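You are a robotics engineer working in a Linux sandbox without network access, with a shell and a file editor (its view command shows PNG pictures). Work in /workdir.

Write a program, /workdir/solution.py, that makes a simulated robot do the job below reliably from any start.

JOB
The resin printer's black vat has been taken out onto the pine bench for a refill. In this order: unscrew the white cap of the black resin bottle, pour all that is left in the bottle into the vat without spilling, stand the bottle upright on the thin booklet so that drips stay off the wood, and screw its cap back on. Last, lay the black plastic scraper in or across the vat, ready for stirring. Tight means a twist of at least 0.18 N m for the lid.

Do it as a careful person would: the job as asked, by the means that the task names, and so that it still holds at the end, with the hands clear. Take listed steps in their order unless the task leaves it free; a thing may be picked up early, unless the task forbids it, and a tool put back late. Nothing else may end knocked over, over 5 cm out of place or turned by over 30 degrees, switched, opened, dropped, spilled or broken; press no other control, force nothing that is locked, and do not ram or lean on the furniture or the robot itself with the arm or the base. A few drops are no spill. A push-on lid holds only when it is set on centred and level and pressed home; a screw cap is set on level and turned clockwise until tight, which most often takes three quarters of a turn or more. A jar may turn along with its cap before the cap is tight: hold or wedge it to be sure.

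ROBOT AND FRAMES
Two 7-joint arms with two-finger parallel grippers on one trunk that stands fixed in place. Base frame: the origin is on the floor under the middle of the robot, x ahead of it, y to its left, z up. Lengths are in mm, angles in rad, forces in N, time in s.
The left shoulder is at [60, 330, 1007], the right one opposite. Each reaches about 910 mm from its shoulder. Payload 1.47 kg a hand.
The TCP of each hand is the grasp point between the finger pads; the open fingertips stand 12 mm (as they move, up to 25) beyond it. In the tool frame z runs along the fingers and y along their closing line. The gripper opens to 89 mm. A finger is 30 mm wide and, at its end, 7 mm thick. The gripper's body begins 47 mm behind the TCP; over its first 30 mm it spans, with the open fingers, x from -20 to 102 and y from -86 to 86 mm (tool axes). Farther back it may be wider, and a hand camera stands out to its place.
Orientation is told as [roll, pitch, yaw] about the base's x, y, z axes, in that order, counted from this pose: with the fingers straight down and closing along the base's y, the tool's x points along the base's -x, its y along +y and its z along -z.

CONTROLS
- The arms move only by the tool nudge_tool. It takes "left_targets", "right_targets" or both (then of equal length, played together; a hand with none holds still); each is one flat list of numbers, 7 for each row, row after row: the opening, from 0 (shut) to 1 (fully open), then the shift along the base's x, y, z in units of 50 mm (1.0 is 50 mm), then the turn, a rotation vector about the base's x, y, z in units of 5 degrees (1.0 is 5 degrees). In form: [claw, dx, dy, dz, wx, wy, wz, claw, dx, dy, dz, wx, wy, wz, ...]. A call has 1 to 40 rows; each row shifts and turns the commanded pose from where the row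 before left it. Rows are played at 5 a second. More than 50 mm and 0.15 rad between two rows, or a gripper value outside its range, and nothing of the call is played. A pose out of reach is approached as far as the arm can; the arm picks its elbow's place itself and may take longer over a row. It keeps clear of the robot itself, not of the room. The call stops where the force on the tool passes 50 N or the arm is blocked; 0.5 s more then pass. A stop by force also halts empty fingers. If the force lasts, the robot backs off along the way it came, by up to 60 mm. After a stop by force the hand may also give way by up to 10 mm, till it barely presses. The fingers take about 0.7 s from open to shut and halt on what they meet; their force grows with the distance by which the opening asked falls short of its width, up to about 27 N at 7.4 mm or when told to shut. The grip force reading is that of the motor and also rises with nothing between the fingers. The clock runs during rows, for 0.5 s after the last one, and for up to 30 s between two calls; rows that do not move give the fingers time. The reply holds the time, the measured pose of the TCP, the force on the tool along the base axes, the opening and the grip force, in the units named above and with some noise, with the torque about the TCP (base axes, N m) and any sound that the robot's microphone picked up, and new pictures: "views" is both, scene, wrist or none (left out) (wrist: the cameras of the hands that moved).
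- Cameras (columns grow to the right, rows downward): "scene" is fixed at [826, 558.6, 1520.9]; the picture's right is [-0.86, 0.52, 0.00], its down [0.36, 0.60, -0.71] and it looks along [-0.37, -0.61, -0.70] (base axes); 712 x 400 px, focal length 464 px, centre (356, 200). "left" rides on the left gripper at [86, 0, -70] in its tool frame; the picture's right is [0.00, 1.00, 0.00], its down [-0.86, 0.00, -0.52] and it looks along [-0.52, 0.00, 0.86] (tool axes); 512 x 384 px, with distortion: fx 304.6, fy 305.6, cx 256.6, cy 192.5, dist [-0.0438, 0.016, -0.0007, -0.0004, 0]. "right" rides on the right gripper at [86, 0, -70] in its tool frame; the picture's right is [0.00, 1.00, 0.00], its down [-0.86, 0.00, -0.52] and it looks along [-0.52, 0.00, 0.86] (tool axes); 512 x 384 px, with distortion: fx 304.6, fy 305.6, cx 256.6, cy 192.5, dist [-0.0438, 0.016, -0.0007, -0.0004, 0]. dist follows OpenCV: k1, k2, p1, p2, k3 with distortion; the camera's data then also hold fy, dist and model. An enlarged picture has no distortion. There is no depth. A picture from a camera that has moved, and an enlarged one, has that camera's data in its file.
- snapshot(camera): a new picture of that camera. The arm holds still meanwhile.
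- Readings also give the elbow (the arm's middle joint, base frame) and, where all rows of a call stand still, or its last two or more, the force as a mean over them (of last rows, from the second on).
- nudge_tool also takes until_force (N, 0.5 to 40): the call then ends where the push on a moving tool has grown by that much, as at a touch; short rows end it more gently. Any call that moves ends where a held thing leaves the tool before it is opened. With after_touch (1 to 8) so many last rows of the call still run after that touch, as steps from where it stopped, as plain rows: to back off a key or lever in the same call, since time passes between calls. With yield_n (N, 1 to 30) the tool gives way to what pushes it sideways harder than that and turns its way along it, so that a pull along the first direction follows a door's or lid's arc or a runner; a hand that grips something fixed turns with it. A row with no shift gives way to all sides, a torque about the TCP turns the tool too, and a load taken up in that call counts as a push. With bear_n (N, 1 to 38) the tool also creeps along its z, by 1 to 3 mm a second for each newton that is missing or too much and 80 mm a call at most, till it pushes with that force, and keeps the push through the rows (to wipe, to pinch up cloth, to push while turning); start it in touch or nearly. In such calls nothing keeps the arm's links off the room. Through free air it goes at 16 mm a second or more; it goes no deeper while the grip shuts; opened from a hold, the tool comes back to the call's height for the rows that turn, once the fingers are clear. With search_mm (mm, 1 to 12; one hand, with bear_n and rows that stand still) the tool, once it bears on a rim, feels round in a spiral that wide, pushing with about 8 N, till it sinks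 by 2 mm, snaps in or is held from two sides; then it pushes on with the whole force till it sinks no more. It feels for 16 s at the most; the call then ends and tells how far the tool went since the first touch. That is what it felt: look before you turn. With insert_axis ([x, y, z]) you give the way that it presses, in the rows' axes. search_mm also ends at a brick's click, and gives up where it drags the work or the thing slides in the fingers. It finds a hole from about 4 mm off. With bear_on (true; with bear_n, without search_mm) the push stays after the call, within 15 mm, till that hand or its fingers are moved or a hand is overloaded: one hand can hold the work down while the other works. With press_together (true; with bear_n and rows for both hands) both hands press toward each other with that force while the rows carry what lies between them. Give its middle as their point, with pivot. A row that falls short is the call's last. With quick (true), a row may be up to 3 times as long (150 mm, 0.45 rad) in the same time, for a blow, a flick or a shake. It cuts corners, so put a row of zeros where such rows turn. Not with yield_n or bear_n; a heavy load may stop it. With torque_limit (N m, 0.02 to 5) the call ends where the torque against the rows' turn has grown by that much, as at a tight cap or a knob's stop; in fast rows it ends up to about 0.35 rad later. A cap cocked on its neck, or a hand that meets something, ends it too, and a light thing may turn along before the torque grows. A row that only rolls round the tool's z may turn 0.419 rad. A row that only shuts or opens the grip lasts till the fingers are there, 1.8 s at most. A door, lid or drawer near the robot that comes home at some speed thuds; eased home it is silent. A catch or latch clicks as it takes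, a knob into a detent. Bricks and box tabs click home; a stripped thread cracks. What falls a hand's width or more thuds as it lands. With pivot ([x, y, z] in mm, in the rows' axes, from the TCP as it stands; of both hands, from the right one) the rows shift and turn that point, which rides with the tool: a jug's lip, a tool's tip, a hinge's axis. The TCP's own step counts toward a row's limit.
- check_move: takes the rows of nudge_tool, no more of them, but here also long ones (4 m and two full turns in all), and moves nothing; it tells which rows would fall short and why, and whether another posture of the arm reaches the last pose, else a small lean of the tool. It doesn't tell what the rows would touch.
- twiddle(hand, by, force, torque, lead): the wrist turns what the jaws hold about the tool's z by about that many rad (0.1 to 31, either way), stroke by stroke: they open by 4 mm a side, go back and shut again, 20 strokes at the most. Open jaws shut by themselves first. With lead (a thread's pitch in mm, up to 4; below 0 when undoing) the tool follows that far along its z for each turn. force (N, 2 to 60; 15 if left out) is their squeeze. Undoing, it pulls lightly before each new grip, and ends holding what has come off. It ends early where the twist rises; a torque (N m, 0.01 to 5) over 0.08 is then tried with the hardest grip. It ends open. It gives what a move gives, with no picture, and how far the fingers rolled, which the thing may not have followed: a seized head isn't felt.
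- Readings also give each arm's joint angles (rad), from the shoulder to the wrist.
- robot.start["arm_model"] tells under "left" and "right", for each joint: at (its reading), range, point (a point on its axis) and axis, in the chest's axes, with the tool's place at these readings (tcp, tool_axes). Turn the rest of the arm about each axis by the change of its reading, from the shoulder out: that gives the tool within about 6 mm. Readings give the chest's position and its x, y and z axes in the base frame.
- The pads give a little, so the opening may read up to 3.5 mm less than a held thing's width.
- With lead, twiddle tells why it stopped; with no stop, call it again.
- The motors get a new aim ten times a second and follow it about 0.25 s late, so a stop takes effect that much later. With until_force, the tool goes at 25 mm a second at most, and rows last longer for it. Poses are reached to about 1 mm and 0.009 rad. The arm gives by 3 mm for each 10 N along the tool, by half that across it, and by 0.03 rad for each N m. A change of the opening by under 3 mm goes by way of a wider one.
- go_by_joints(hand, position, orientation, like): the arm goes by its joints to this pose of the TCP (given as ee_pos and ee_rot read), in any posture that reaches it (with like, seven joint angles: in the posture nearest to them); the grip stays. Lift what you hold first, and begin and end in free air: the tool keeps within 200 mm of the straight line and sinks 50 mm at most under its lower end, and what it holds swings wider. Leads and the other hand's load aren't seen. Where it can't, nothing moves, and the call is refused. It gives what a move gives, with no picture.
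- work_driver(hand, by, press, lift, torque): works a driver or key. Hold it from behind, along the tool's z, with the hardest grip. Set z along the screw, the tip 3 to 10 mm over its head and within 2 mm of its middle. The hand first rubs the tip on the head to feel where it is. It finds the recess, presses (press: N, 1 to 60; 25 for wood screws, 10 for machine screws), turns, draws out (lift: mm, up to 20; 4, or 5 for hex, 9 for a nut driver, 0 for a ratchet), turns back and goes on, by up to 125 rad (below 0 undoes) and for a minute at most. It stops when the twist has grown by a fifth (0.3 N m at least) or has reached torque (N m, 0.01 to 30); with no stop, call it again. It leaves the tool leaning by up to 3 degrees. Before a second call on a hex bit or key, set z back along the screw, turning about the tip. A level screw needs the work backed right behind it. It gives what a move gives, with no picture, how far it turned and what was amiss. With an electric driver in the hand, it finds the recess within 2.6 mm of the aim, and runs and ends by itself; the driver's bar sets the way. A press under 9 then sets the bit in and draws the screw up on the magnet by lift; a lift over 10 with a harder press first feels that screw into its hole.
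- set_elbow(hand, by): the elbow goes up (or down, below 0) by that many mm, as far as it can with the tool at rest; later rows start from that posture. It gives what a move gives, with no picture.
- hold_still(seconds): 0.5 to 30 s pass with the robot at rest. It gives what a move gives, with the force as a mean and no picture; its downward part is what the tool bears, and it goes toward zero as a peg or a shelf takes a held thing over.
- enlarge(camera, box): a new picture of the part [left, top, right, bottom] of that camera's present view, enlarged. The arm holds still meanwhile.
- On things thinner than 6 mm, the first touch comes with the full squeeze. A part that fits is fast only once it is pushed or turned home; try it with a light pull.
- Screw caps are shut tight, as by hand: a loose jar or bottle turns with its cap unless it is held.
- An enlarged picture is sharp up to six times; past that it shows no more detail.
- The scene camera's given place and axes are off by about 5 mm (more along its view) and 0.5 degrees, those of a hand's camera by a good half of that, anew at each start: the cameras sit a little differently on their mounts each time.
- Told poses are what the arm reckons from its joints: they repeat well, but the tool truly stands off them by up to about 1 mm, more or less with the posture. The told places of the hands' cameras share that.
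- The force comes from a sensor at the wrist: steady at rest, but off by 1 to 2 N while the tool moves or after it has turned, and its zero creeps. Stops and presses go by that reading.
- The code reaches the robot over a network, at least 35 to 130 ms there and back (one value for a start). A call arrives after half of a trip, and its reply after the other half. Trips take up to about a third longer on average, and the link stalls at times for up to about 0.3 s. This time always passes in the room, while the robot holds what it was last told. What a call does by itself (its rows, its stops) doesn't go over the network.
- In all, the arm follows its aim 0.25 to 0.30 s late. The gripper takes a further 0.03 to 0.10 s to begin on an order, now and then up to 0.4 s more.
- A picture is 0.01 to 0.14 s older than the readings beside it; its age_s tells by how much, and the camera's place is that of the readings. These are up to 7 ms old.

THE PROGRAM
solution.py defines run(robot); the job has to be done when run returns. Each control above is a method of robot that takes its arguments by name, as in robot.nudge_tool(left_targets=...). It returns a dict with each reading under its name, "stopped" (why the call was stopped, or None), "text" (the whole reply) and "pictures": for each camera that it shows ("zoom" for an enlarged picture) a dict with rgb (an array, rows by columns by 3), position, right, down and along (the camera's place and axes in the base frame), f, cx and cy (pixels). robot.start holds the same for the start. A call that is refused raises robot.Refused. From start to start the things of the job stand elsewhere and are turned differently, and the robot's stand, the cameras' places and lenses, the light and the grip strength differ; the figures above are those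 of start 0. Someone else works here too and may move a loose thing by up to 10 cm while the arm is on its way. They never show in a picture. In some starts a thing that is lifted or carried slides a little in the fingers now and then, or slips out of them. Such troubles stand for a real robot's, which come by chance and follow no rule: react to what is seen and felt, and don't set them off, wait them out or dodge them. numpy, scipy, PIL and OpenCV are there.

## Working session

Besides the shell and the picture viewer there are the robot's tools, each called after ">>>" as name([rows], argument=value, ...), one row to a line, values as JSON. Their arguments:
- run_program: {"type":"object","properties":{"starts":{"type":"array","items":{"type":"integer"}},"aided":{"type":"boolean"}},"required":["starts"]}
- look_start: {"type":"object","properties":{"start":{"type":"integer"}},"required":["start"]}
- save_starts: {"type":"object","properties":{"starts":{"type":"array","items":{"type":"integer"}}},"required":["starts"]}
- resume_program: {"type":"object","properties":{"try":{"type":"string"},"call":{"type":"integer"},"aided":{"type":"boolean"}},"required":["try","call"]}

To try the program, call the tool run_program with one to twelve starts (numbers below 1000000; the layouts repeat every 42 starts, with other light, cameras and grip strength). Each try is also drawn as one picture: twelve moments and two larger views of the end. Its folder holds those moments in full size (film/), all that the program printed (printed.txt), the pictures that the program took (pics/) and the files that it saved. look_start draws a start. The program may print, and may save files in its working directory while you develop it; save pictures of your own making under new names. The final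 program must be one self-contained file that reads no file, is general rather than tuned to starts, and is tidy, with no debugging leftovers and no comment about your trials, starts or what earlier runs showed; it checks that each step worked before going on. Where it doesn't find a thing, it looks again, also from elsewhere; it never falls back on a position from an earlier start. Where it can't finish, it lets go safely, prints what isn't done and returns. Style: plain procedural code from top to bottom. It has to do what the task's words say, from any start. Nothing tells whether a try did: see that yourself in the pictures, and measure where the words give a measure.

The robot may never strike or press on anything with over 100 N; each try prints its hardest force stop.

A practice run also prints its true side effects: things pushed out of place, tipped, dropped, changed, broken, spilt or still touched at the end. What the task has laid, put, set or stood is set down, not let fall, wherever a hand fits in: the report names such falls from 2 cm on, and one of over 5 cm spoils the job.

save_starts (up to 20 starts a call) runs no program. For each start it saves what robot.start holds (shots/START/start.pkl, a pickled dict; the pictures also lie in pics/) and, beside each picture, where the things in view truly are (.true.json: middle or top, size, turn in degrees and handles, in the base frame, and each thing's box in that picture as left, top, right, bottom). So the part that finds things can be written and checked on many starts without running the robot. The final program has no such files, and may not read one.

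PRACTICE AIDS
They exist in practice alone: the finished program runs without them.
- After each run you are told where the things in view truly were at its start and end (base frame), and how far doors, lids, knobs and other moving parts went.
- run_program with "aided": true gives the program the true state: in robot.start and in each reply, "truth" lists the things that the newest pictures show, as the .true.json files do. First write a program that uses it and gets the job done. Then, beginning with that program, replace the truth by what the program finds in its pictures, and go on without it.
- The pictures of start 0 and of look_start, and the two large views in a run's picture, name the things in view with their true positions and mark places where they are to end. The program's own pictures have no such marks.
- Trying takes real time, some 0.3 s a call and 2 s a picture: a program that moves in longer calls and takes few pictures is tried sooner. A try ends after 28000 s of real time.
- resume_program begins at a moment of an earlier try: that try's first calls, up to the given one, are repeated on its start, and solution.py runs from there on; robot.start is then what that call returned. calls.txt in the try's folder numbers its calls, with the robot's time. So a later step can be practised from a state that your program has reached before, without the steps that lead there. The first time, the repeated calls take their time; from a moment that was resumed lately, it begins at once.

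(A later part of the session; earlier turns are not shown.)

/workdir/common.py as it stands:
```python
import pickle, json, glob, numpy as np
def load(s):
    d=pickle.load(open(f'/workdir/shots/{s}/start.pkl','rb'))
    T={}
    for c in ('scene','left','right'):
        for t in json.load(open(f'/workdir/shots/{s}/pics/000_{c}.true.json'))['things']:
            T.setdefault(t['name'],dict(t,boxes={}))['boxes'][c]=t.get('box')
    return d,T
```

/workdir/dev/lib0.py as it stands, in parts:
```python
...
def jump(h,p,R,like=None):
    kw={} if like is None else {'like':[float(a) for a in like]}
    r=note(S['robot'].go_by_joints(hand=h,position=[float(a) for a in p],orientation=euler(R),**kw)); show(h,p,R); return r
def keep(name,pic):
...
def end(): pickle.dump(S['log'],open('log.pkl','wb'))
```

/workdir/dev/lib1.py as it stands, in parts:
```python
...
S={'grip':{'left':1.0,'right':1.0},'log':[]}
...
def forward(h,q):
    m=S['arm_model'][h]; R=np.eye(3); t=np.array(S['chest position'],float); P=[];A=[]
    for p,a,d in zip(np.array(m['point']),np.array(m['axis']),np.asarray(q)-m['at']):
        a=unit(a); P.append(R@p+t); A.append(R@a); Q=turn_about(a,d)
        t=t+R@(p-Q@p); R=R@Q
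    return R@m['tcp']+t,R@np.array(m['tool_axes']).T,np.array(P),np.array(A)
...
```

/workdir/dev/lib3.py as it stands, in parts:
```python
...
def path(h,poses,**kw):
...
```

```bash
mkdir -p /workdir/src && cd /workdir
cat > src/a_base.py <<'E'
"""Refill a resin vat: uncap the bottle, pour, stand it on the booklet, recap it, lay the scraper in the vat.

Lengths are in mm and angles in degrees unless a name says otherwise. A pose is a 4 x 4 matrix.
A thing's frame has its origin under its middle and z up; the scraper's handle lies along its +x.
"""
import itertools

import cv2
import numpy as np
from scipy.spatial.transform import Rotation

BENCH = 780.0           # height of the bench top
CAP_SEAT = 145.0        # lower edge of the tight cap, over the bottle's foot
BOTTLE_HOLD = 88.0      # where the body is gripped, over the bottle's foot
HANDS = ("right", "left")
SIDE = {"left": 1, "right": -1}

STATE = {}              # the robot and its newest readings
AIM = {}                # commanded pose of each tool
CLAW = {}               # commanded opening of each gripper
MOUNT = {}              # correction of each hand camera's told pose
THINGS = {}             # pose of each thing as last seen or put
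HELD = {}               # for a hand that holds something: its name and its pose in the tool frame


class Trouble(Exception):
    """A step did not work."""


# ---------------------------------------------------------------- geometry

def shift(x=0.0, y=0.0, z=0.0):
    pose = np.eye(4)
    pose[:3, 3] = x, y, z
    return pose


def turn(x=0.0, y=0.0, z=0.0):
    pose = np.eye(4)
    pose[:3, :3] = cv2.Rodrigues(np.radians([x, y, z]))[0]
    return pose


def inverse(pose):
    return np.linalg.inv(pose)


def placed(pose, points):
    return np.asarray(points) @ pose[:3, :3].T + pose[:3, 3]


def difference(start, end):
    """Shift and rotation vector, in base axes, that lead from one pose to another."""
    return end[:3, 3] - start[:3, 3], Rotation.from_matrix(end[:3, :3] @ start[:3, :3].T).as_rotvec(degrees=True)


def stepped(pose, move, rotation):
    result = turn(*rotation) @ pose
    result[:3, 3] = pose[:3, 3] + move
    return result


def length(vector):
    return np.linalg.norm(vector, axis=-1)


def apart(one, other):
    """Level distance between two poses."""
    return length(one[:2, 3] - other[:2, 3])


def yaw_of(pose):
    return np.degrees(np.arctan2(pose[1, 0], pose[0, 0]))


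def wrapped(angle):
    return (angle + 180) % 360 - 180


def rings(*profile):
    """Points of a round body, given as (radius, height) pairs."""
    angles = np.radians(np.arange(0, 360, 10))
    return np.array([(r * np.cos(a), r * np.sin(a), z) for r, z in profile for a in angles])


def block(*spans, step=1000):
    """Points of a box, given by its spans along x, y and z."""
    return np.array(list(itertools.product(*[np.linspace(a, b, int(abs(b - a) / step) + 2) for a, b in spans])))


def mirrored(points):
    return np.vstack([points, np.multiply(points, [1, -1, 1])])


E
cat > src/b_see.py <<'E'
# ---------------------------------------------------------------- what things look like

BLADE = mirrored([(-80, 45, 0), (-80, 45, 1), (7, 14, 0), (7, 14, 5)])
HANDLE = np.vstack([block((7, 80), (-12, 12), (3, 9)), block((9, 78), (-9, 9), (0, 12))])
BODY = rings((33, 0), (36, 4), (36, 108), (34, 114), (15, 138))
NECK = rings((14.5, 138), (14.5, 158))
COLLAR = rings((17.5, 139), (17.5, 141))
CAP = rings((18, 0), (18, 15), (17, 16))
PAD = np.vstack([block((-15, 15), (44.4, 51.4), (-30, 9)), block((-12, 12), (44.4, 51.4), (9, 12))])

# Convex parts of each thing by colour, for fitting outlines.
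SHAPES = {
    "vat": {"dark": [block((-100, 100), (-67.5, 67.5), (0, 30))]},
    "booklet": {"white": [block((-50, 50), (-65, 65), (2, 4))]},
    "scraper": {"dark": [BLADE, HANDLE]},
    "bottle": {"dark": [BODY], "white": [CAP + [0, 0, CAP_SEAT]]},
    "open bottle": {"dark": [BODY, NECK], "white": [COLLAR]},
    "cap": {"white": [CAP]},
    "fingers": {"dark": [PAD, PAD * [1, -1, 1]]},
}

# Level slices of each thing, for searching: height, colour, parts, and whether other colours surround the slice.
SLICES = {
    "vat": [(24, "dark", SHAPES["vat"]["dark"], True)],
    "booklet": [(4, "white", SHAPES["booklet"]["white"], True)],
    "scraper": [(5, "dark", [BLADE, HANDLE], True)],
    "bottle": [(153, "white", [rings((16, 0))], True), (112, "dark", [rings((32, 0))], False),
               (6, "plain", [rings((33, 0))], False)],
    "open bottle": [(150, "dark", [rings((12, 0))], False), (112, "dark", [rings((33, 0))], True),
                    (6, "plain", [rings((33, 0))], False)],
    "cap": [(11, "white", [rings((17, 0))], True)],
}
YAWS = {"vat": range(0, 180, 6), "booklet": range(0, 180, 6), "scraper": range(0, 360, 6)}

CELL = 3.0
GRID = np.stack(np.meshgrid(np.arange(420, 1040, CELL), np.arange(-440, 480, CELL), [0.0]), -1)[:, :, 0]
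ON_BENCH = (30, 30, 0, 0, 0, 20)    # how far a fit may move a standing thing along and about its x, y and z


# ---------------------------------------------------------------- seeing

def ramp(values, zero, one):
    return np.clip((values - zero) / (one - zero), 0, 1)


def make_view(picture, mount):
    """A camera's pose and lens, with its picture sorted into colours."""
    red, _, blue = cv2.split(cv2.GaussianBlur(picture["rgb"].astype(np.float32), (0, 0), 0.6))
    plain = ramp((red - blue) / (red + 20), 0.2, 0.1)
    wood = red[(plain < 0.1) & (red > 60)]
    level = float(np.percentile(wood, 60)) if wood.size > 3000 else 140.0
    pose = shift(*picture["position"])
    pose[:3, :3] = np.column_stack([picture["right"], picture["down"], picture["along"]])
    return {"pose": pose @ mount, "lens": picture, "plain": plain, "clear": np.ones_like(red),
            "wood": (1 - plain) * ramp(red / level, 0.5, 0.7),
            "dark": plain * ramp(red / level, 0.85, 0.65), "white": plain * ramp(blue / level, 0.65, 0.9),
            "tone": {"dark": -red / level, "white": blue / level}}


def project(view, points):
    lens = view["lens"]
    local = placed(inverse(view["pose"]), points)
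    x, y = np.moveaxis(local[..., :2] / np.maximum(local[..., 2:], 5), -1, 0)
    k1, k2, p1, p2, k3 = lens["dist"]
    r = np.minimum(x * x + y * y, 1.5)
    gain = 1 + k1 * r + k2 * r ** 2 + k3 * r ** 3 + 2 * (p1 * y + p2 * x)
    return np.stack([lens["cx"] + lens["f"] * (x * gain + p2 * r),
                     lens["cy"] + lens["fy"] * (y * gain + p1 * r)], -1).astype(np.float32)


def sample(image, pixels):
    return cv2.remap(image, pixels.astype(np.float32), None, cv2.INTER_LINEAR)


def covered(view, parts, margin=5):
    """The view with the places blanked out where these convex parts appear."""
    clear = view["clear"].copy()
    for part in parts:
        part = part[placed(inverse(view["pose"]), part)[:, 2] > 20]
        if len(part):
            hull = cv2.convexHull(project(view, part).astype(np.int32))
            cv2.fillConvexPoly(clear, hull, 0)
            cv2.polylines(clear, [hull], True, 0, 2 * margin)
    return dict(view, clear=clear)


def outline(view, parts):
    """Points along the joint silhouette of convex parts, and the outward direction of each in the picture."""
    corners = [part[cv2.convexHull(project(view, part), returnPoints=False)[:, 0]] for part in parts]
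    points, normals = [], []
    for hull in corners:
        loop = np.vstack([hull, hull[:1]])
        edges = np.diff(project(view, loop), axis=0)
        run = np.r_[0, np.cumsum(length(edges))]
        marks = (np.arange(70) + 0.5) * run[-1] / 70
        spots = np.column_stack([np.interp(marks, run, column) for column in loop.T])
        along = edges[np.searchsorted(run, marks) - 1]
        others = [project(view, other) for other in corners if other is not hull]
        outer = [all(cv2.pointPolygonTest(other, pixel.tolist(), True) < -1 for other in others)
                 for pixel in project(view, spots)]
        points.append(spots[outer])
        normals.append((along[:, ::-1] * [1, -1] / length(along)[:, None])[outer])
    return np.vstack(points), np.vstack(normals)


def find_edges(view, colour, pixels, normals, reach):
    """For each outline point: how far out the colour ends, how plain that edge is, and whether it can be seen."""
    steps = np.arange(-reach - 1.5, reach + 1.6, 0.5)
    lines = pixels[:, None] + steps[None, :, None] * normals[:, None]
    tone = sample(view["tone"][colour], lines)
    drop = (tone[:, :-6] - tone[:, 6:]) * (0.3 + 0.7 * sample(view["plain"], lines - 2 * normals[:, None])[:, :-6])
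    clear = sample(view["clear"], lines) > 0.99
    drop = np.maximum(drop, 0) * clear[:, :-6] * clear[:, 6:]
    steps = steps[3:-3]
    best = np.argmax(np.sqrt(drop) * (1 - 0.3 * (steps / reach) ** 2), axis=1)
    height = drop[np.arange(len(best)), best]
    peak = np.maximum(drop - 0.6 * height[:, None], 0) * (abs(steps - steps[best, None]) <= 2)
    return peak @ steps / (peak.sum(1) + 1e-9), ramp(height, 0.05, 0.15), clear[:, 2 * reach:2 * reach + 7].all(1)


def fit(views, name, pose, freedom=ON_BENCH, reaches=(10, 6, 4, 3, 3)):
    """Move a thing's outline onto its edges. Gives the pose, the share of the outline in view and the share that fits."""
    moves = [shift(*row[:3]) @ turn(*row[3:]) for row in 0.1 * np.eye(6)]
    freedom, gone = np.array(freedom, float), np.zeros(6)
    for reach in reaches:
        rows = []
        for view, (colour, parts) in itertools.product(views, SHAPES[name].items()):
            points, normals = outline(view, [placed(pose, part) for part in parts])
            pixels, local = project(view, points), placed(inverse(pose), points)
            slopes = [10 * np.sum((project(view, placed(pose @ move, local)) - pixels) * normals, 1) for move in moves]
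            rows.append(np.column_stack([*slopes, *find_edges(view, colour, pixels, normals, reach)]))
        rows = np.vstack(rows)
        slopes, (miss, strength, seen) = rows[:, :6] * freedom, rows[:, 6:].T
        step = np.zeros(6)
        for scale in (reach, reach / 2, reach / 3, reach / 4):
            weighted = slopes.T * (0.3 * seen * strength / (1 + ((miss - slopes @ step) / scale) ** 2) ** 2)
            step = np.linalg.solve(weighted @ slopes + np.eye(6), weighted @ miss - gone)
        gone += step
        pose = pose @ shift(*(step * freedom)[:3]) @ turn(*(step * freedom)[3:])
    fits = seen * (strength > 0.5) * (abs(miss - slopes @ step) < 1.5)
    return pose, seen.mean() * len(views), fits.sum() / max(seen.sum(), 1)


def from_above(views, colour, height):
    """Sums over the views, on a level grid: of a colour where it can be seen, and of where it can be seen."""
    maps = [(view, project(view, GRID + [0, 0, height])) for view in views]
    return (sum(sample(view[colour] * view["clear"], pixels) for view, pixels in maps),
            sum(sample(view["clear"], pixels) for view, pixels in maps))


def search(views, name, height, allowed):
    """The few poses, standing at this height on the allowed cells, where the colours best match a thing."""
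    maps = [from_above(views, colour, height + z) for z, colour, _, _ in SLICES[name]]
    yaws, scores = YAWS.get(name, [0]), []
    for yaw in yaws:
        score = allowed.astype(np.float32)
        for (_, _, parts, ringed), (colour, seen) in zip(SLICES[name], maps):
            half = int(length(np.vstack(parts)[:, :2]).max() / CELL) + 7
            inside = np.zeros((2 * half + 1, 2 * half + 1), np.float32)
            for part in parts:
                cells = np.rint(placed(turn(z=yaw), part)[:, :2] / CELL + half).astype(np.int32)
                cv2.fillConvexPoly(inside, cv2.convexHull(cells), 1)
            away = cv2.distanceTransform((1 - inside).astype(np.uint8), cv2.DIST_L2, 3)
            ring = ((away > 1) & (away < 6)).astype(np.float32)
            for mask, wanted in [(inside, colour), (ring, seen - colour)][:1 + ringed]:
                hits, total = (cv2.filter2D(image, -1, mask / mask.sum(), borderType=cv2.BORDER_CONSTANT)
                               for image in (wanted, seen))
                score *= hits / (total + 0.1)
        scores.append(score)
    best, turns, poses = np.max(scores, 0), np.argmax(scores, 0), []
    while len(poses) < 3 and best.max() > 0.15:
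        cell = np.unravel_index(np.argmax(best), best.shape)
        poses.append((best[cell], shift(*GRID[cell][:2], height) @ turn(z=yaws[turns[cell]])))
        best[length(GRID - GRID[cell]) < 30] = 0
    return poses


def find_bench_corner(views):
    """The bench's near right corner: where the wood begins along x and along y."""
    wood, seen = from_above(views, "wood", BENCH)
    corner = []
    for axis, strip, span in ((0, (-200, 300), (450, 650)), (1, (620, 880), (-370, -170))):
        places = GRID[..., axis].mean(axis)
        inside = (GRID[..., 1 - axis] > strip[0]) & (GRID[..., 1 - axis] < strip[1])
        share = (wood * inside).sum(axis) / ((seen * inside).sum(axis) + 1)
        rise = np.convolve(share, np.repeat([1, 0, -1], [5, 1, 5]) / 5, "same") * (places > span[0]) * (places < span[1])
        if rise.max() < 0.15:
            return None
        corner.append(places[np.argmax(rise)])
    return shift(*corner, BENCH)


E
cat > /tmp/a.py <<'E'
import sys,time; sys.path[:0]=['/workdir']
exec(open('/workdir/src/a_base.py').read()+open('/workdir/src/b_see.py').read())
from common import load
np.set_printoptions(suppress=True,precision=2,linewidth=200)
def tool(d,h):
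    T=shift(*d[h+'_ee_pos']); T[:3,:3]=Rotation.from_euler('xyz',d[h+'_ee_rot']).as_matrix()@np.diag([-1,1,-1.]); return T
CAM=shift(86,0,-70); CAM[:3,:3]=np.column_stack([[0,1,0],[-.8560,0,-.5170],[-.5170,0,.8560]])
out=[];E={}
for s in range(30):
    d,T=load(s)
    for h in HANDS:
        v=make_view(d['pictures'][h],np.eye(4)); t=v['pose']@inverse(CAM)
        p,seen,q=fit([v],'fingers',t,(3,3,3,.3,.3,.3),(20,12,6,4,3))
        m=inverse(v['pose'])@t@inverse(p)@v['pose']
        out.append(np.r_[np.concatenate(difference(np.eye(4),inverse(t)@p)),seen,q])
        for n,tn in(('booklet','booklet'),('scraper','plastic scraper'),('vat','resin vat'),('bottle','resin bottle')):
            P=shift(*T[tn]['centre'][:2],780)@turn(z=T[tn]['yaw']); r=[]
            for mm in(np.eye(4),m):
                w=make_view(d['pictures'][h],mm); w=covered(w,[placed(t,block((-16,16),(43*k,60*k),(-50,13))) for k in(1,-1)])
                Q,seen,q=fit([w],n,P); a,b=difference(P,Q); r+=[a[0],a[1],b[2]]
            if seen>.8: E.setdefault(n,[]).append(r+[q])
out=np.array(out); print(out.mean(0),out.std(0),out.min(0),out.max(0),sep='\n')
for n,e in E.items():
    e=np.array(e); print(n,len(e),'\n',np.median(e,0),'\n',e.std(0),e[:,-1].min())
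E
python3 /tmp/a.py
```

```text
[ 0.85 -0.43 -0.17  0.01 -0.03 -0.01  0.77  0.59]
[2.29 1.79 3.49 0.06 0.02 0.04 0.05 0.07]
[-5.85 -3.81 -8.56 -0.13 -0.08 -0.08  0.66  0.43]
[5.8  4.75 7.3  0.15 0.01 0.08 0.91 0.77]
booklet 31 
 [-0.24 -2.03  0.13 -0.06 -0.8   0.08  1.  ] 
 [4.12 3.38 0.44 2.75 2.11 0.43 0.  ] 1.0
scraper 31 
 [-2.37 -1.4  -0.02 -1.36 -0.68 -0.08  0.97] 
 [5.66 3.45 0.55 4.02 2.33 0.55 0.03] 0.8712871287128713
bottle 15 
 [ 0.57 -1.53 -3.64  0.12 -0.61  3.95  0.68] 
 [6.09 3.21 5.6  4.69 2.01 6.92 0.07] 0.4857142857142857
vat 21 
 [ 3.63 -0.53 -0.    3.66 -0.42 -0.05  0.55] 
 [2.52 3.5  0.29 1.72 2.42 0.3  0.06] 0.4714285714285714
```

```bash
cd /workdir && cat > dev/off.py <<'E'
import sys,time,pickle,glob; sys.path[:0]=['/workdir']
exec(''.join(open(f).read() for f in sorted(glob.glob('/workdir/src/*.py'))))
from common import load
np.set_printoptions(suppress=True,precision=2,linewidth=200)
def toolof(d,h):
    T=shift(*d[h+'_ee_pos']); T[:3,:3]=Rotation.from_euler('xyz',d[h+'_ee_rot']).as_matrix()@np.diag([-1,1,-1.]); return T
CAM=shift(86,0,-70); CAM[:3,:3]=np.column_stack([[0,1,0],[-.8560,0,-.5170],[-.5170,0,.8560]])
def mount_of(pic):
    v=make_view(pic,np.eye(4)); t=v['pose']@inverse(CAM)
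    p,seen,q=fit([v],'fingers',t,(3,3,4,.3,.3,.3),(20,12,6,4,3))
    return inverse(v['pose'])@t@inverse(p)@v['pose']
def overlay(v,items,size=380,pad=12):
    uv=np.vstack([project(v,outline(v,[placed(P,p) for p in parts])[0]) for n,P in items for c,parts in SHAPES[n].items()])
    lo=np.clip(uv.min(0)-pad,0,[500,370]).astype(int); hi=np.clip(uv.max(0)+pad,lo+10,[512,384]).astype(int); k=size/(hi-lo).max()
    im=v['lens']['rgb'][lo[1]:hi[1],lo[0]:hi[0],::-1]; im=(255*(im/255)**.7*(.6+.4*v['clear'][lo[1]:hi[1],lo[0]:hi[0],None])).astype(np.uint8)
    im=cv2.resize(im,None,fx=k,fy=k,interpolation=cv2.INTER_CUBIC)[:size,:size].copy()
    for u in (uv-lo+.5)*k-.5: cv2.circle(im,tuple(np.round(u).astype(int).tolist()),1,(0,255,0),-1)
    return np.pad(im,((0,size-im.shape[0]),(0,size-im.shape[1]),(0,0)))
def sheet(ims,cols=4,name='/tmp/m.png'):
    ims=ims+[0*ims[0]]*(-len(ims)%cols); cv2.imwrite(name,np.vstack([np.hstack(ims[i:i+cols]) for i in range(0,len(ims),cols)]))
E
cat > /tmp/a.py <<'E'
exec(open('/workdir/dev/off.py').read())
d,T=load(23); M={h:mount_of(d['pictures'][h]) for h in HANDS}
def V(f,h='right'):
    p=pickle.load(open(f'/workdir/runs/{f[:3]}_start23/{f[4:]}.pkl','rb')); return make_view(p,M[h]),toolof(p['state'],h)
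ims=[]
def do(v,n,P,fr=ON_BENCH):
    Q,seen,q=fit([v],n,P,fr); print(n,*difference(P,Q),round(seen,2),round(q,2)); ims.append(overlay(v,[(n,Q)])); return Q
v,t=V('004/r_pre'); do(v,'bottle',shift(764,184,780)); do(v,'fingers',t,(3,3,3,0,0,0))
v,t=V('004/r_at'); do(v,'bottle',shift(764,184,780))
v,t=V('005/r_back'); do(v,'open bottle',shift(865,-215,784))
v,t=V('005/r_rel'); do(v,'open bottle',shift(865,-215,784))
v,t=V('006/r_neck0'); do(v,'open bottle',shift(865,-215,784))
v,t=V('006/r_cap0'); do(v,'cap',shift(727,180,780))
v=make_view(d['pictures']['right'],M['right']); do(v,'vat',shift(620,50,780)@turn(z=90))
sheet(ims)
E
python3 /tmp/a.py; grep -n "#" runs/006_start23/printed.txt | head -4
```

```text
bottle [0.4  0.89 0.  ] [ 0.    0.   -5.72] 1.0 0.58
fingers [-0.37  0.02 -0.56] [0. 0. 0.] 0.79 0.63
bottle [0.56 0.85 0.  ] [ 0.    0.   -1.33] 0.84 0.56
open bottle [1.82 1.17 0.  ] [ 0.    0.   22.03] 1.0 0.53
open bottle [1.07 0.27 0.  ] [ 0.    0.   -9.82] 0.87 0.37
open bottle [0.59 0.46 0.  ] [ 0.   0.  -8.4] 1.0 0.58
cap [0.87 0.29 0.  ] [0.   0.   1.43] 1.0 1.0
vat [3.37 6.32 0.  ] [0.   0.   0.51] 1.0 0.49
5:      # lid [727.0, 179.0, 788.0] 73.0 0
9:      # resin bottle [865.0, -215.0, 863.0] -174.0 0
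10:      # lid [865.0, -214.0, 957.0] 71.0 0
13:      # resin bottle [865.0, -215.0, 863.0] -174.0 0
```

View /tmp/m.png

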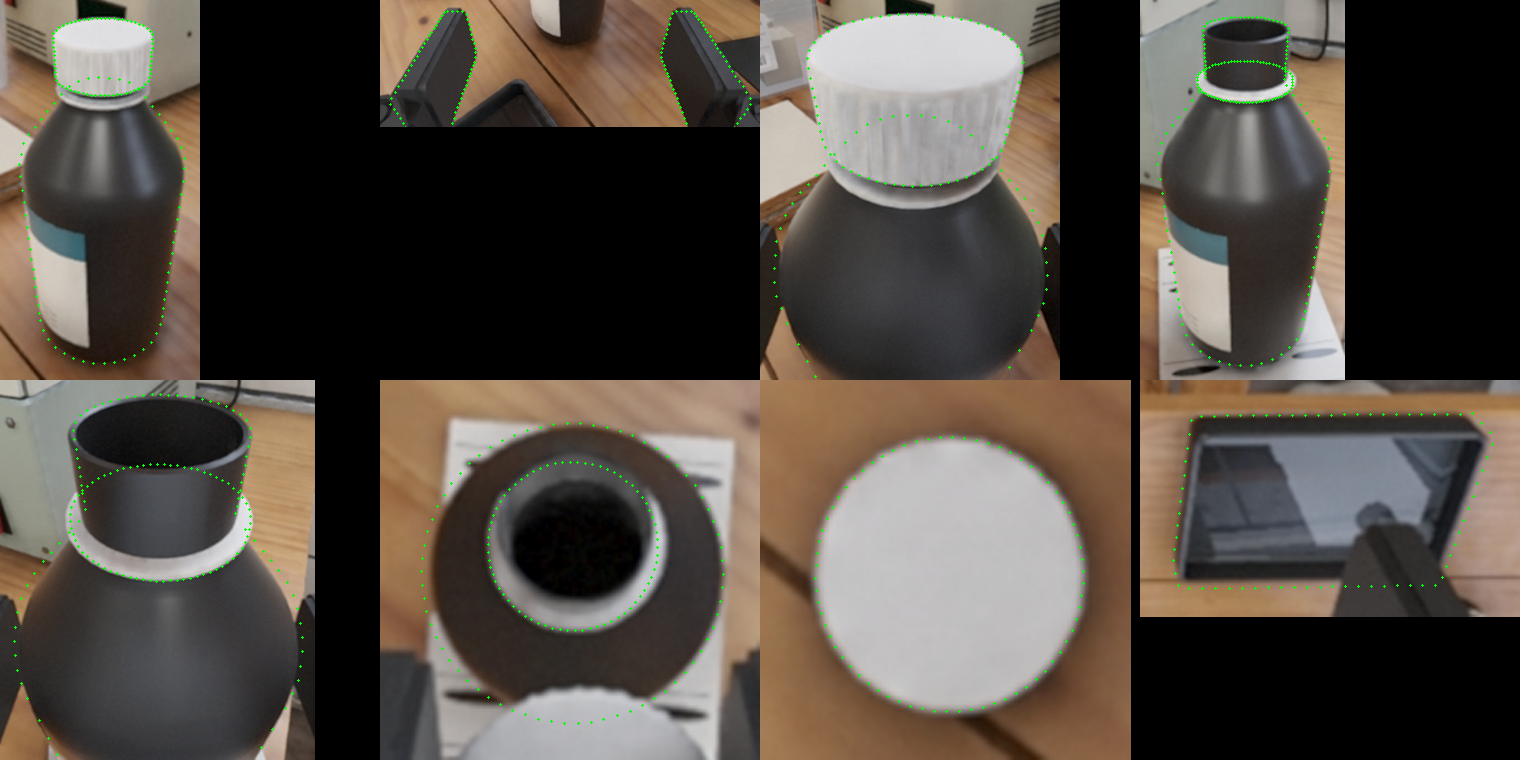

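```bash
cd /workdir && cat > /tmp/a.py <<'E'
exec(open('/workdir/dev/off.py').read())
d,T=load(23); M={h:mount_of(d['pictures'][h]) for h in HANDS}
def V(f,h='right'):
    p=pickle.load(open(f'/workdir/runs/{f[:3]}_start23/{f[4:]}.pkl','rb')); return make_view(p,M[h])
def score(cases):
    t=0
    for c in cases:
        v,n,P,fr=c; Q=fit([v],n,P,fr,(4,3))[0]
        for col,parts in SHAPES[n].items():
            pts,nr=outline(v,[placed(Q,p) for p in parts]); m,s,se=find_edges(v,col,project(v,pts),nr,4); t+=np.mean(s*se/(1+(m/1.)**2))
    return t/len(cases)
def opt(setf,x,cases):
    x=np.array(x,float); setf(x)
    for st in(1.5,.7,.3):
        for c in cases: c[2]=fit([c[0]],c[1],c[2],c[3],(14,8,4,3))[0]
        b=score(cases)
        for rep in range(2):
          for i in range(len(x)):
            for sg in(1,-1):
                while 1:
                    y=x.copy(); y[i]+=sg*st; setf(y); s=score(cases)
                    if s>b+1e-3: b,x=s,y
                    else: break
        setf(x)
    print(x,round(b,3))
cases=[[V(f),n,P,ON_BENCH] for f,n,P in(('004/r_pre','bottle',shift(764,184,780)),('004/r_at','bottle',shift(764,184,780)),('005/r_back','open bottle',shift(865,-215,784)),('005/r_rel','open bottle',shift(865,-215,784)),('006/r_neck0','open bottle',shift(865,-215,784)))]
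def sb(x):
    B=rings((x[0],0),(x[1],4),(x[1],x[2]),(x[3],112),(x[4],136)); SHAPES['bottle']['dark']=[B]
    SHAPES['open bottle']={'dark':[B,rings((x[5],138),(x[5],x[6]))],'white':[rings((x[7],x[8]),(x[7],x[8]+1.5))]}
    SHAPES['bottle']['white']=[rings((x[9],x[10]),(x[9],x[11]-1),(x[9]-1,x[11]))]
opt(sb,[33,35.3,105,33,15,15,158,18.2,139,18,145,161],cases)
for c in cases: print(c[2][:2,3],end='')
cases=[];fc=[];sc=[]
for s in range(0,30,2):
    d,T=load(s)
    for h in HANDS:
        v=make_view(d['pictures'][h],mount_of(d['pictures'][h])); t=toolof(d,h); w=covered(v,[placed(t,block((-16,16),(43*k,60*k),(-50,13))) for k in(1,-1)])
        if s<12: fc.append([v,'fingers',t,(3,3,3,0,0,0)])
        for n,tn,L in(('vat','resin vat',cases),('scraper','plastic scraper',sc)):
            P=shift(*T[tn]['centre'][:2],780)@turn(z=T[tn]['yaw'])
            if fit([w],n,P)[1]>.8: L.append([w,n,P,ON_BENCH])
def rb(hx,hy,r,z): return np.vstack([rings((r,z))[::3]+[a*(hx-r),b*(hy-r),0] for a in(1,-1) for b in(1,-1)])
def sv(x): SHAPES['vat']['dark']=[np.vstack([rb(100,67.5,x[0],30),rb(100-x[1],67.5-x[1],x[0],0)])]
opt(sv,[8,4],cases)
def sf(x):
    P=np.vstack([block((-x[0],x[0]),(44.4,44.4),(-30,12-x[1])),block((x[1]-x[0],x[0]-x[1]),(44.4,44.4),(12,12)),block((-x[2],x[2]),(46.5,x[3]),(x[4],x[4])),block((-x[2],x[2]),(x[5],x[5]),(-30,-30))]); SHAPES['fingers']['dark']=[P,P*[1,-1,1]]
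opt(sf,[15,2,15,51.4,11,54],fc)
def ss(x): SHAPES['scraper']['dark']=[mirrored([(-80,x[0],1),(x[1],x[2],0),(x[1],x[2],5)]),np.vstack([block((7,80),(-x[3],x[3]),(3,9)),block((9,78),(3-x[3],x[3]-3),(0,12))])]
opt(ss,[45,7,14,12],sc)
E
time python3 /tmp/a.py
```

```text
[ 37.5  35.3 106.2  33.   14.1  15.  157.5  18.2 139.7  18.  145.  161. ] 1.154
[764.41 184.87][764.57 184.83][ 866.62 -214.23][ 866.08 -214.33][ 866.57 -215.01][9.5 6.2] 0.782
[15.   1.7 15.  51.4 11.  52.9] 0.487
[45.7  5.5 13.3 11.7] 0.877
real	0m11.495s
user	0m11.445s
sys	0m0.240s
```

```bash
cd /workdir && sed -n 1,14p runs/007_start23/printed.txt | cut -c1-190; cat > /tmp/a.py <<'E'
import sys,re; sys.path[:0]=['/workdir/dev','/workdir']
from lib1 import *
from common import load
from scipy.optimize import nnls
np.set_printoptions(suppress=True,precision=2,linewidth=200)
d,T=load(23); S.update(d); A=[];B=[]
for run in('007','008'):
    L={round(l['time'],1):l for l in pickle.load(open(f'/workdir/runs/{run}_start23/log.pkl','rb')) if 'right_ee_pos' in l}
    for line in open(f'/workdir/runs/{run}_start23/printed.txt'):
        m=re.match(r't([\d.]+) r \[.*?\] e \[(.*?)\] \[(.*?)\].* w [\d.]+ *$',line)
        if not m: continue
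        l=L[float(m[1])]; F=np.array(l['right_wrist_force']); 
        if abs(F[2])<9: continue
        e=np.r_[np.array(m[2].split(),float),np.radians(np.array(m[3].split(),float))*300]
        c,C,P,Ax=forward('right',l['right_joint angles']); J=np.vstack([np.cross(Ax,c-P).T,Ax.T])
        tau=J.T@np.r_[F/1000,l['right_torque']]; A.append(J*tau*np.array([1,1,1,300,300,300])[:,None]); B.append(e)
A=np.array(A);B=np.array(B); x,r=nnls(A.reshape(-1,7),B.ravel()); print(len(A),x*1000,1/np.maximum(x,1e-9),(A@x-B).std(0),(A@x-B).mean(0))
for i in range(0,len(A),5): print(B[i],A[i]@x)
E
python3 /tmp/a.py
```

```text
t216.8 r [ 862.7 -217.5  962.7] F [-0.5, 0.1, 1.1] T [-0.04, -0.02, -0.05] w 35.7 
t217.9 r [ 862.6 -217.6  962.7] F [-0.5, 0.1, 2.9] T [-0.03, 0.0, -0.02] w 35.7 
t223.3 r [ 861.1 -214.1  962.1] F [-0.3, -0.6, 3.2] T [0.06, 0.03, 0.05] w 35.7 
      # bottle [865.0, -216.0, 863.0] 148.0 0 | ooklet [865.0, -215.0, 782.0] 121.0 0 | lid [865.0, -216.0, 940.0] 15.0 0
t224.3 r [ 861.  -214.2  962.2] F [0.5, -0.5, 1.1] T [0.06, -0.02, 0.01] w 35.7 
t225.3 r [ 861.  -214.1  962. ] F [0.0, -0.3, -0.3] T [0.07, -0.02, 0.02] w 48.4 
t227.9 r [ 861.6 -217.8  962.8] F [-0.2, -0.3, -0.3] T [0.05, -0.07, 0.01] w 48.4 
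t229.3 r [ 861.6 -218.1  963. ] F [-0.2, 0.0, -0.1] T [0.02, -0.03, -0.01] w 35.1 
t230.2 r [ 861.6 -218.1  962.9] F [-0.5, 0.0, 2.8] T [0.02, 0.05, 0.0] w 35.1 
t235.6 r [ 861.8 -214.5  962.5] F [0.0, -0.6, 3.1] T [0.04, 0.01, 0.02] w 35.1 
      # bottle [865.0, -217.0, 863.0] 110.0 0 | ooklet [865.0, -215.0, 782.0] 121.0 0 | lid [865.0, -216.0, 940.0] -41.0 0
t236.7 r [ 861.7 -214.8  962.6] F [0.3, -0.3, 1.2] T [0.05, -0.02, 0.01] w 35.1 
t237.7 r [ 861.5 -213.7  962.2] F [0.0, -0.4, 0.0] T [0.07, 0.0, 0.03] w 48.4 
t240.2 r [ 860.4 -217.9  963.1] F [0.3, -0.2, -0.2] T [0.04, 0.0, 0.03] w 48.4 
24 [ 0.    1.39  1.46  0.95  1.67  0.42 47.67] [1.00e+09 7.19e+02 6.84e+02 1.05e+03 6.00e+02 2.36e+03 2.10e+01] [0.61 1.12 1.04 0.73 1.65 1.12] [ 0.9  -0.51 -0.42  0.8  -0.56  0.46]
[ 1.    0.   17.7   0.52 -4.19 -1.05] [ 2.25  0.66 17.99  1.65 -7.02 -0.98]
[ 0.8   0.5  16.6  -2.09 -6.81 -0.52] [ 2.23 -0.94 16.06 -0.56 -6.01  1.81]
[ 1.5  -0.2  16.5  -0.52 -5.24 -0.52] [ 2.4  -0.   16.61  0.25 -7.06  1.27]
[ 2.7   1.8  31.6   4.19 -9.42 -1.57] [  3.84   1.82  30.77   3.61 -11.7   -1.62]
[  3.9   -0.6   30.7   -2.09 -12.57   1.57] [  4.13  -1.62  29.68  -0.93 -11.14   3.08]
```

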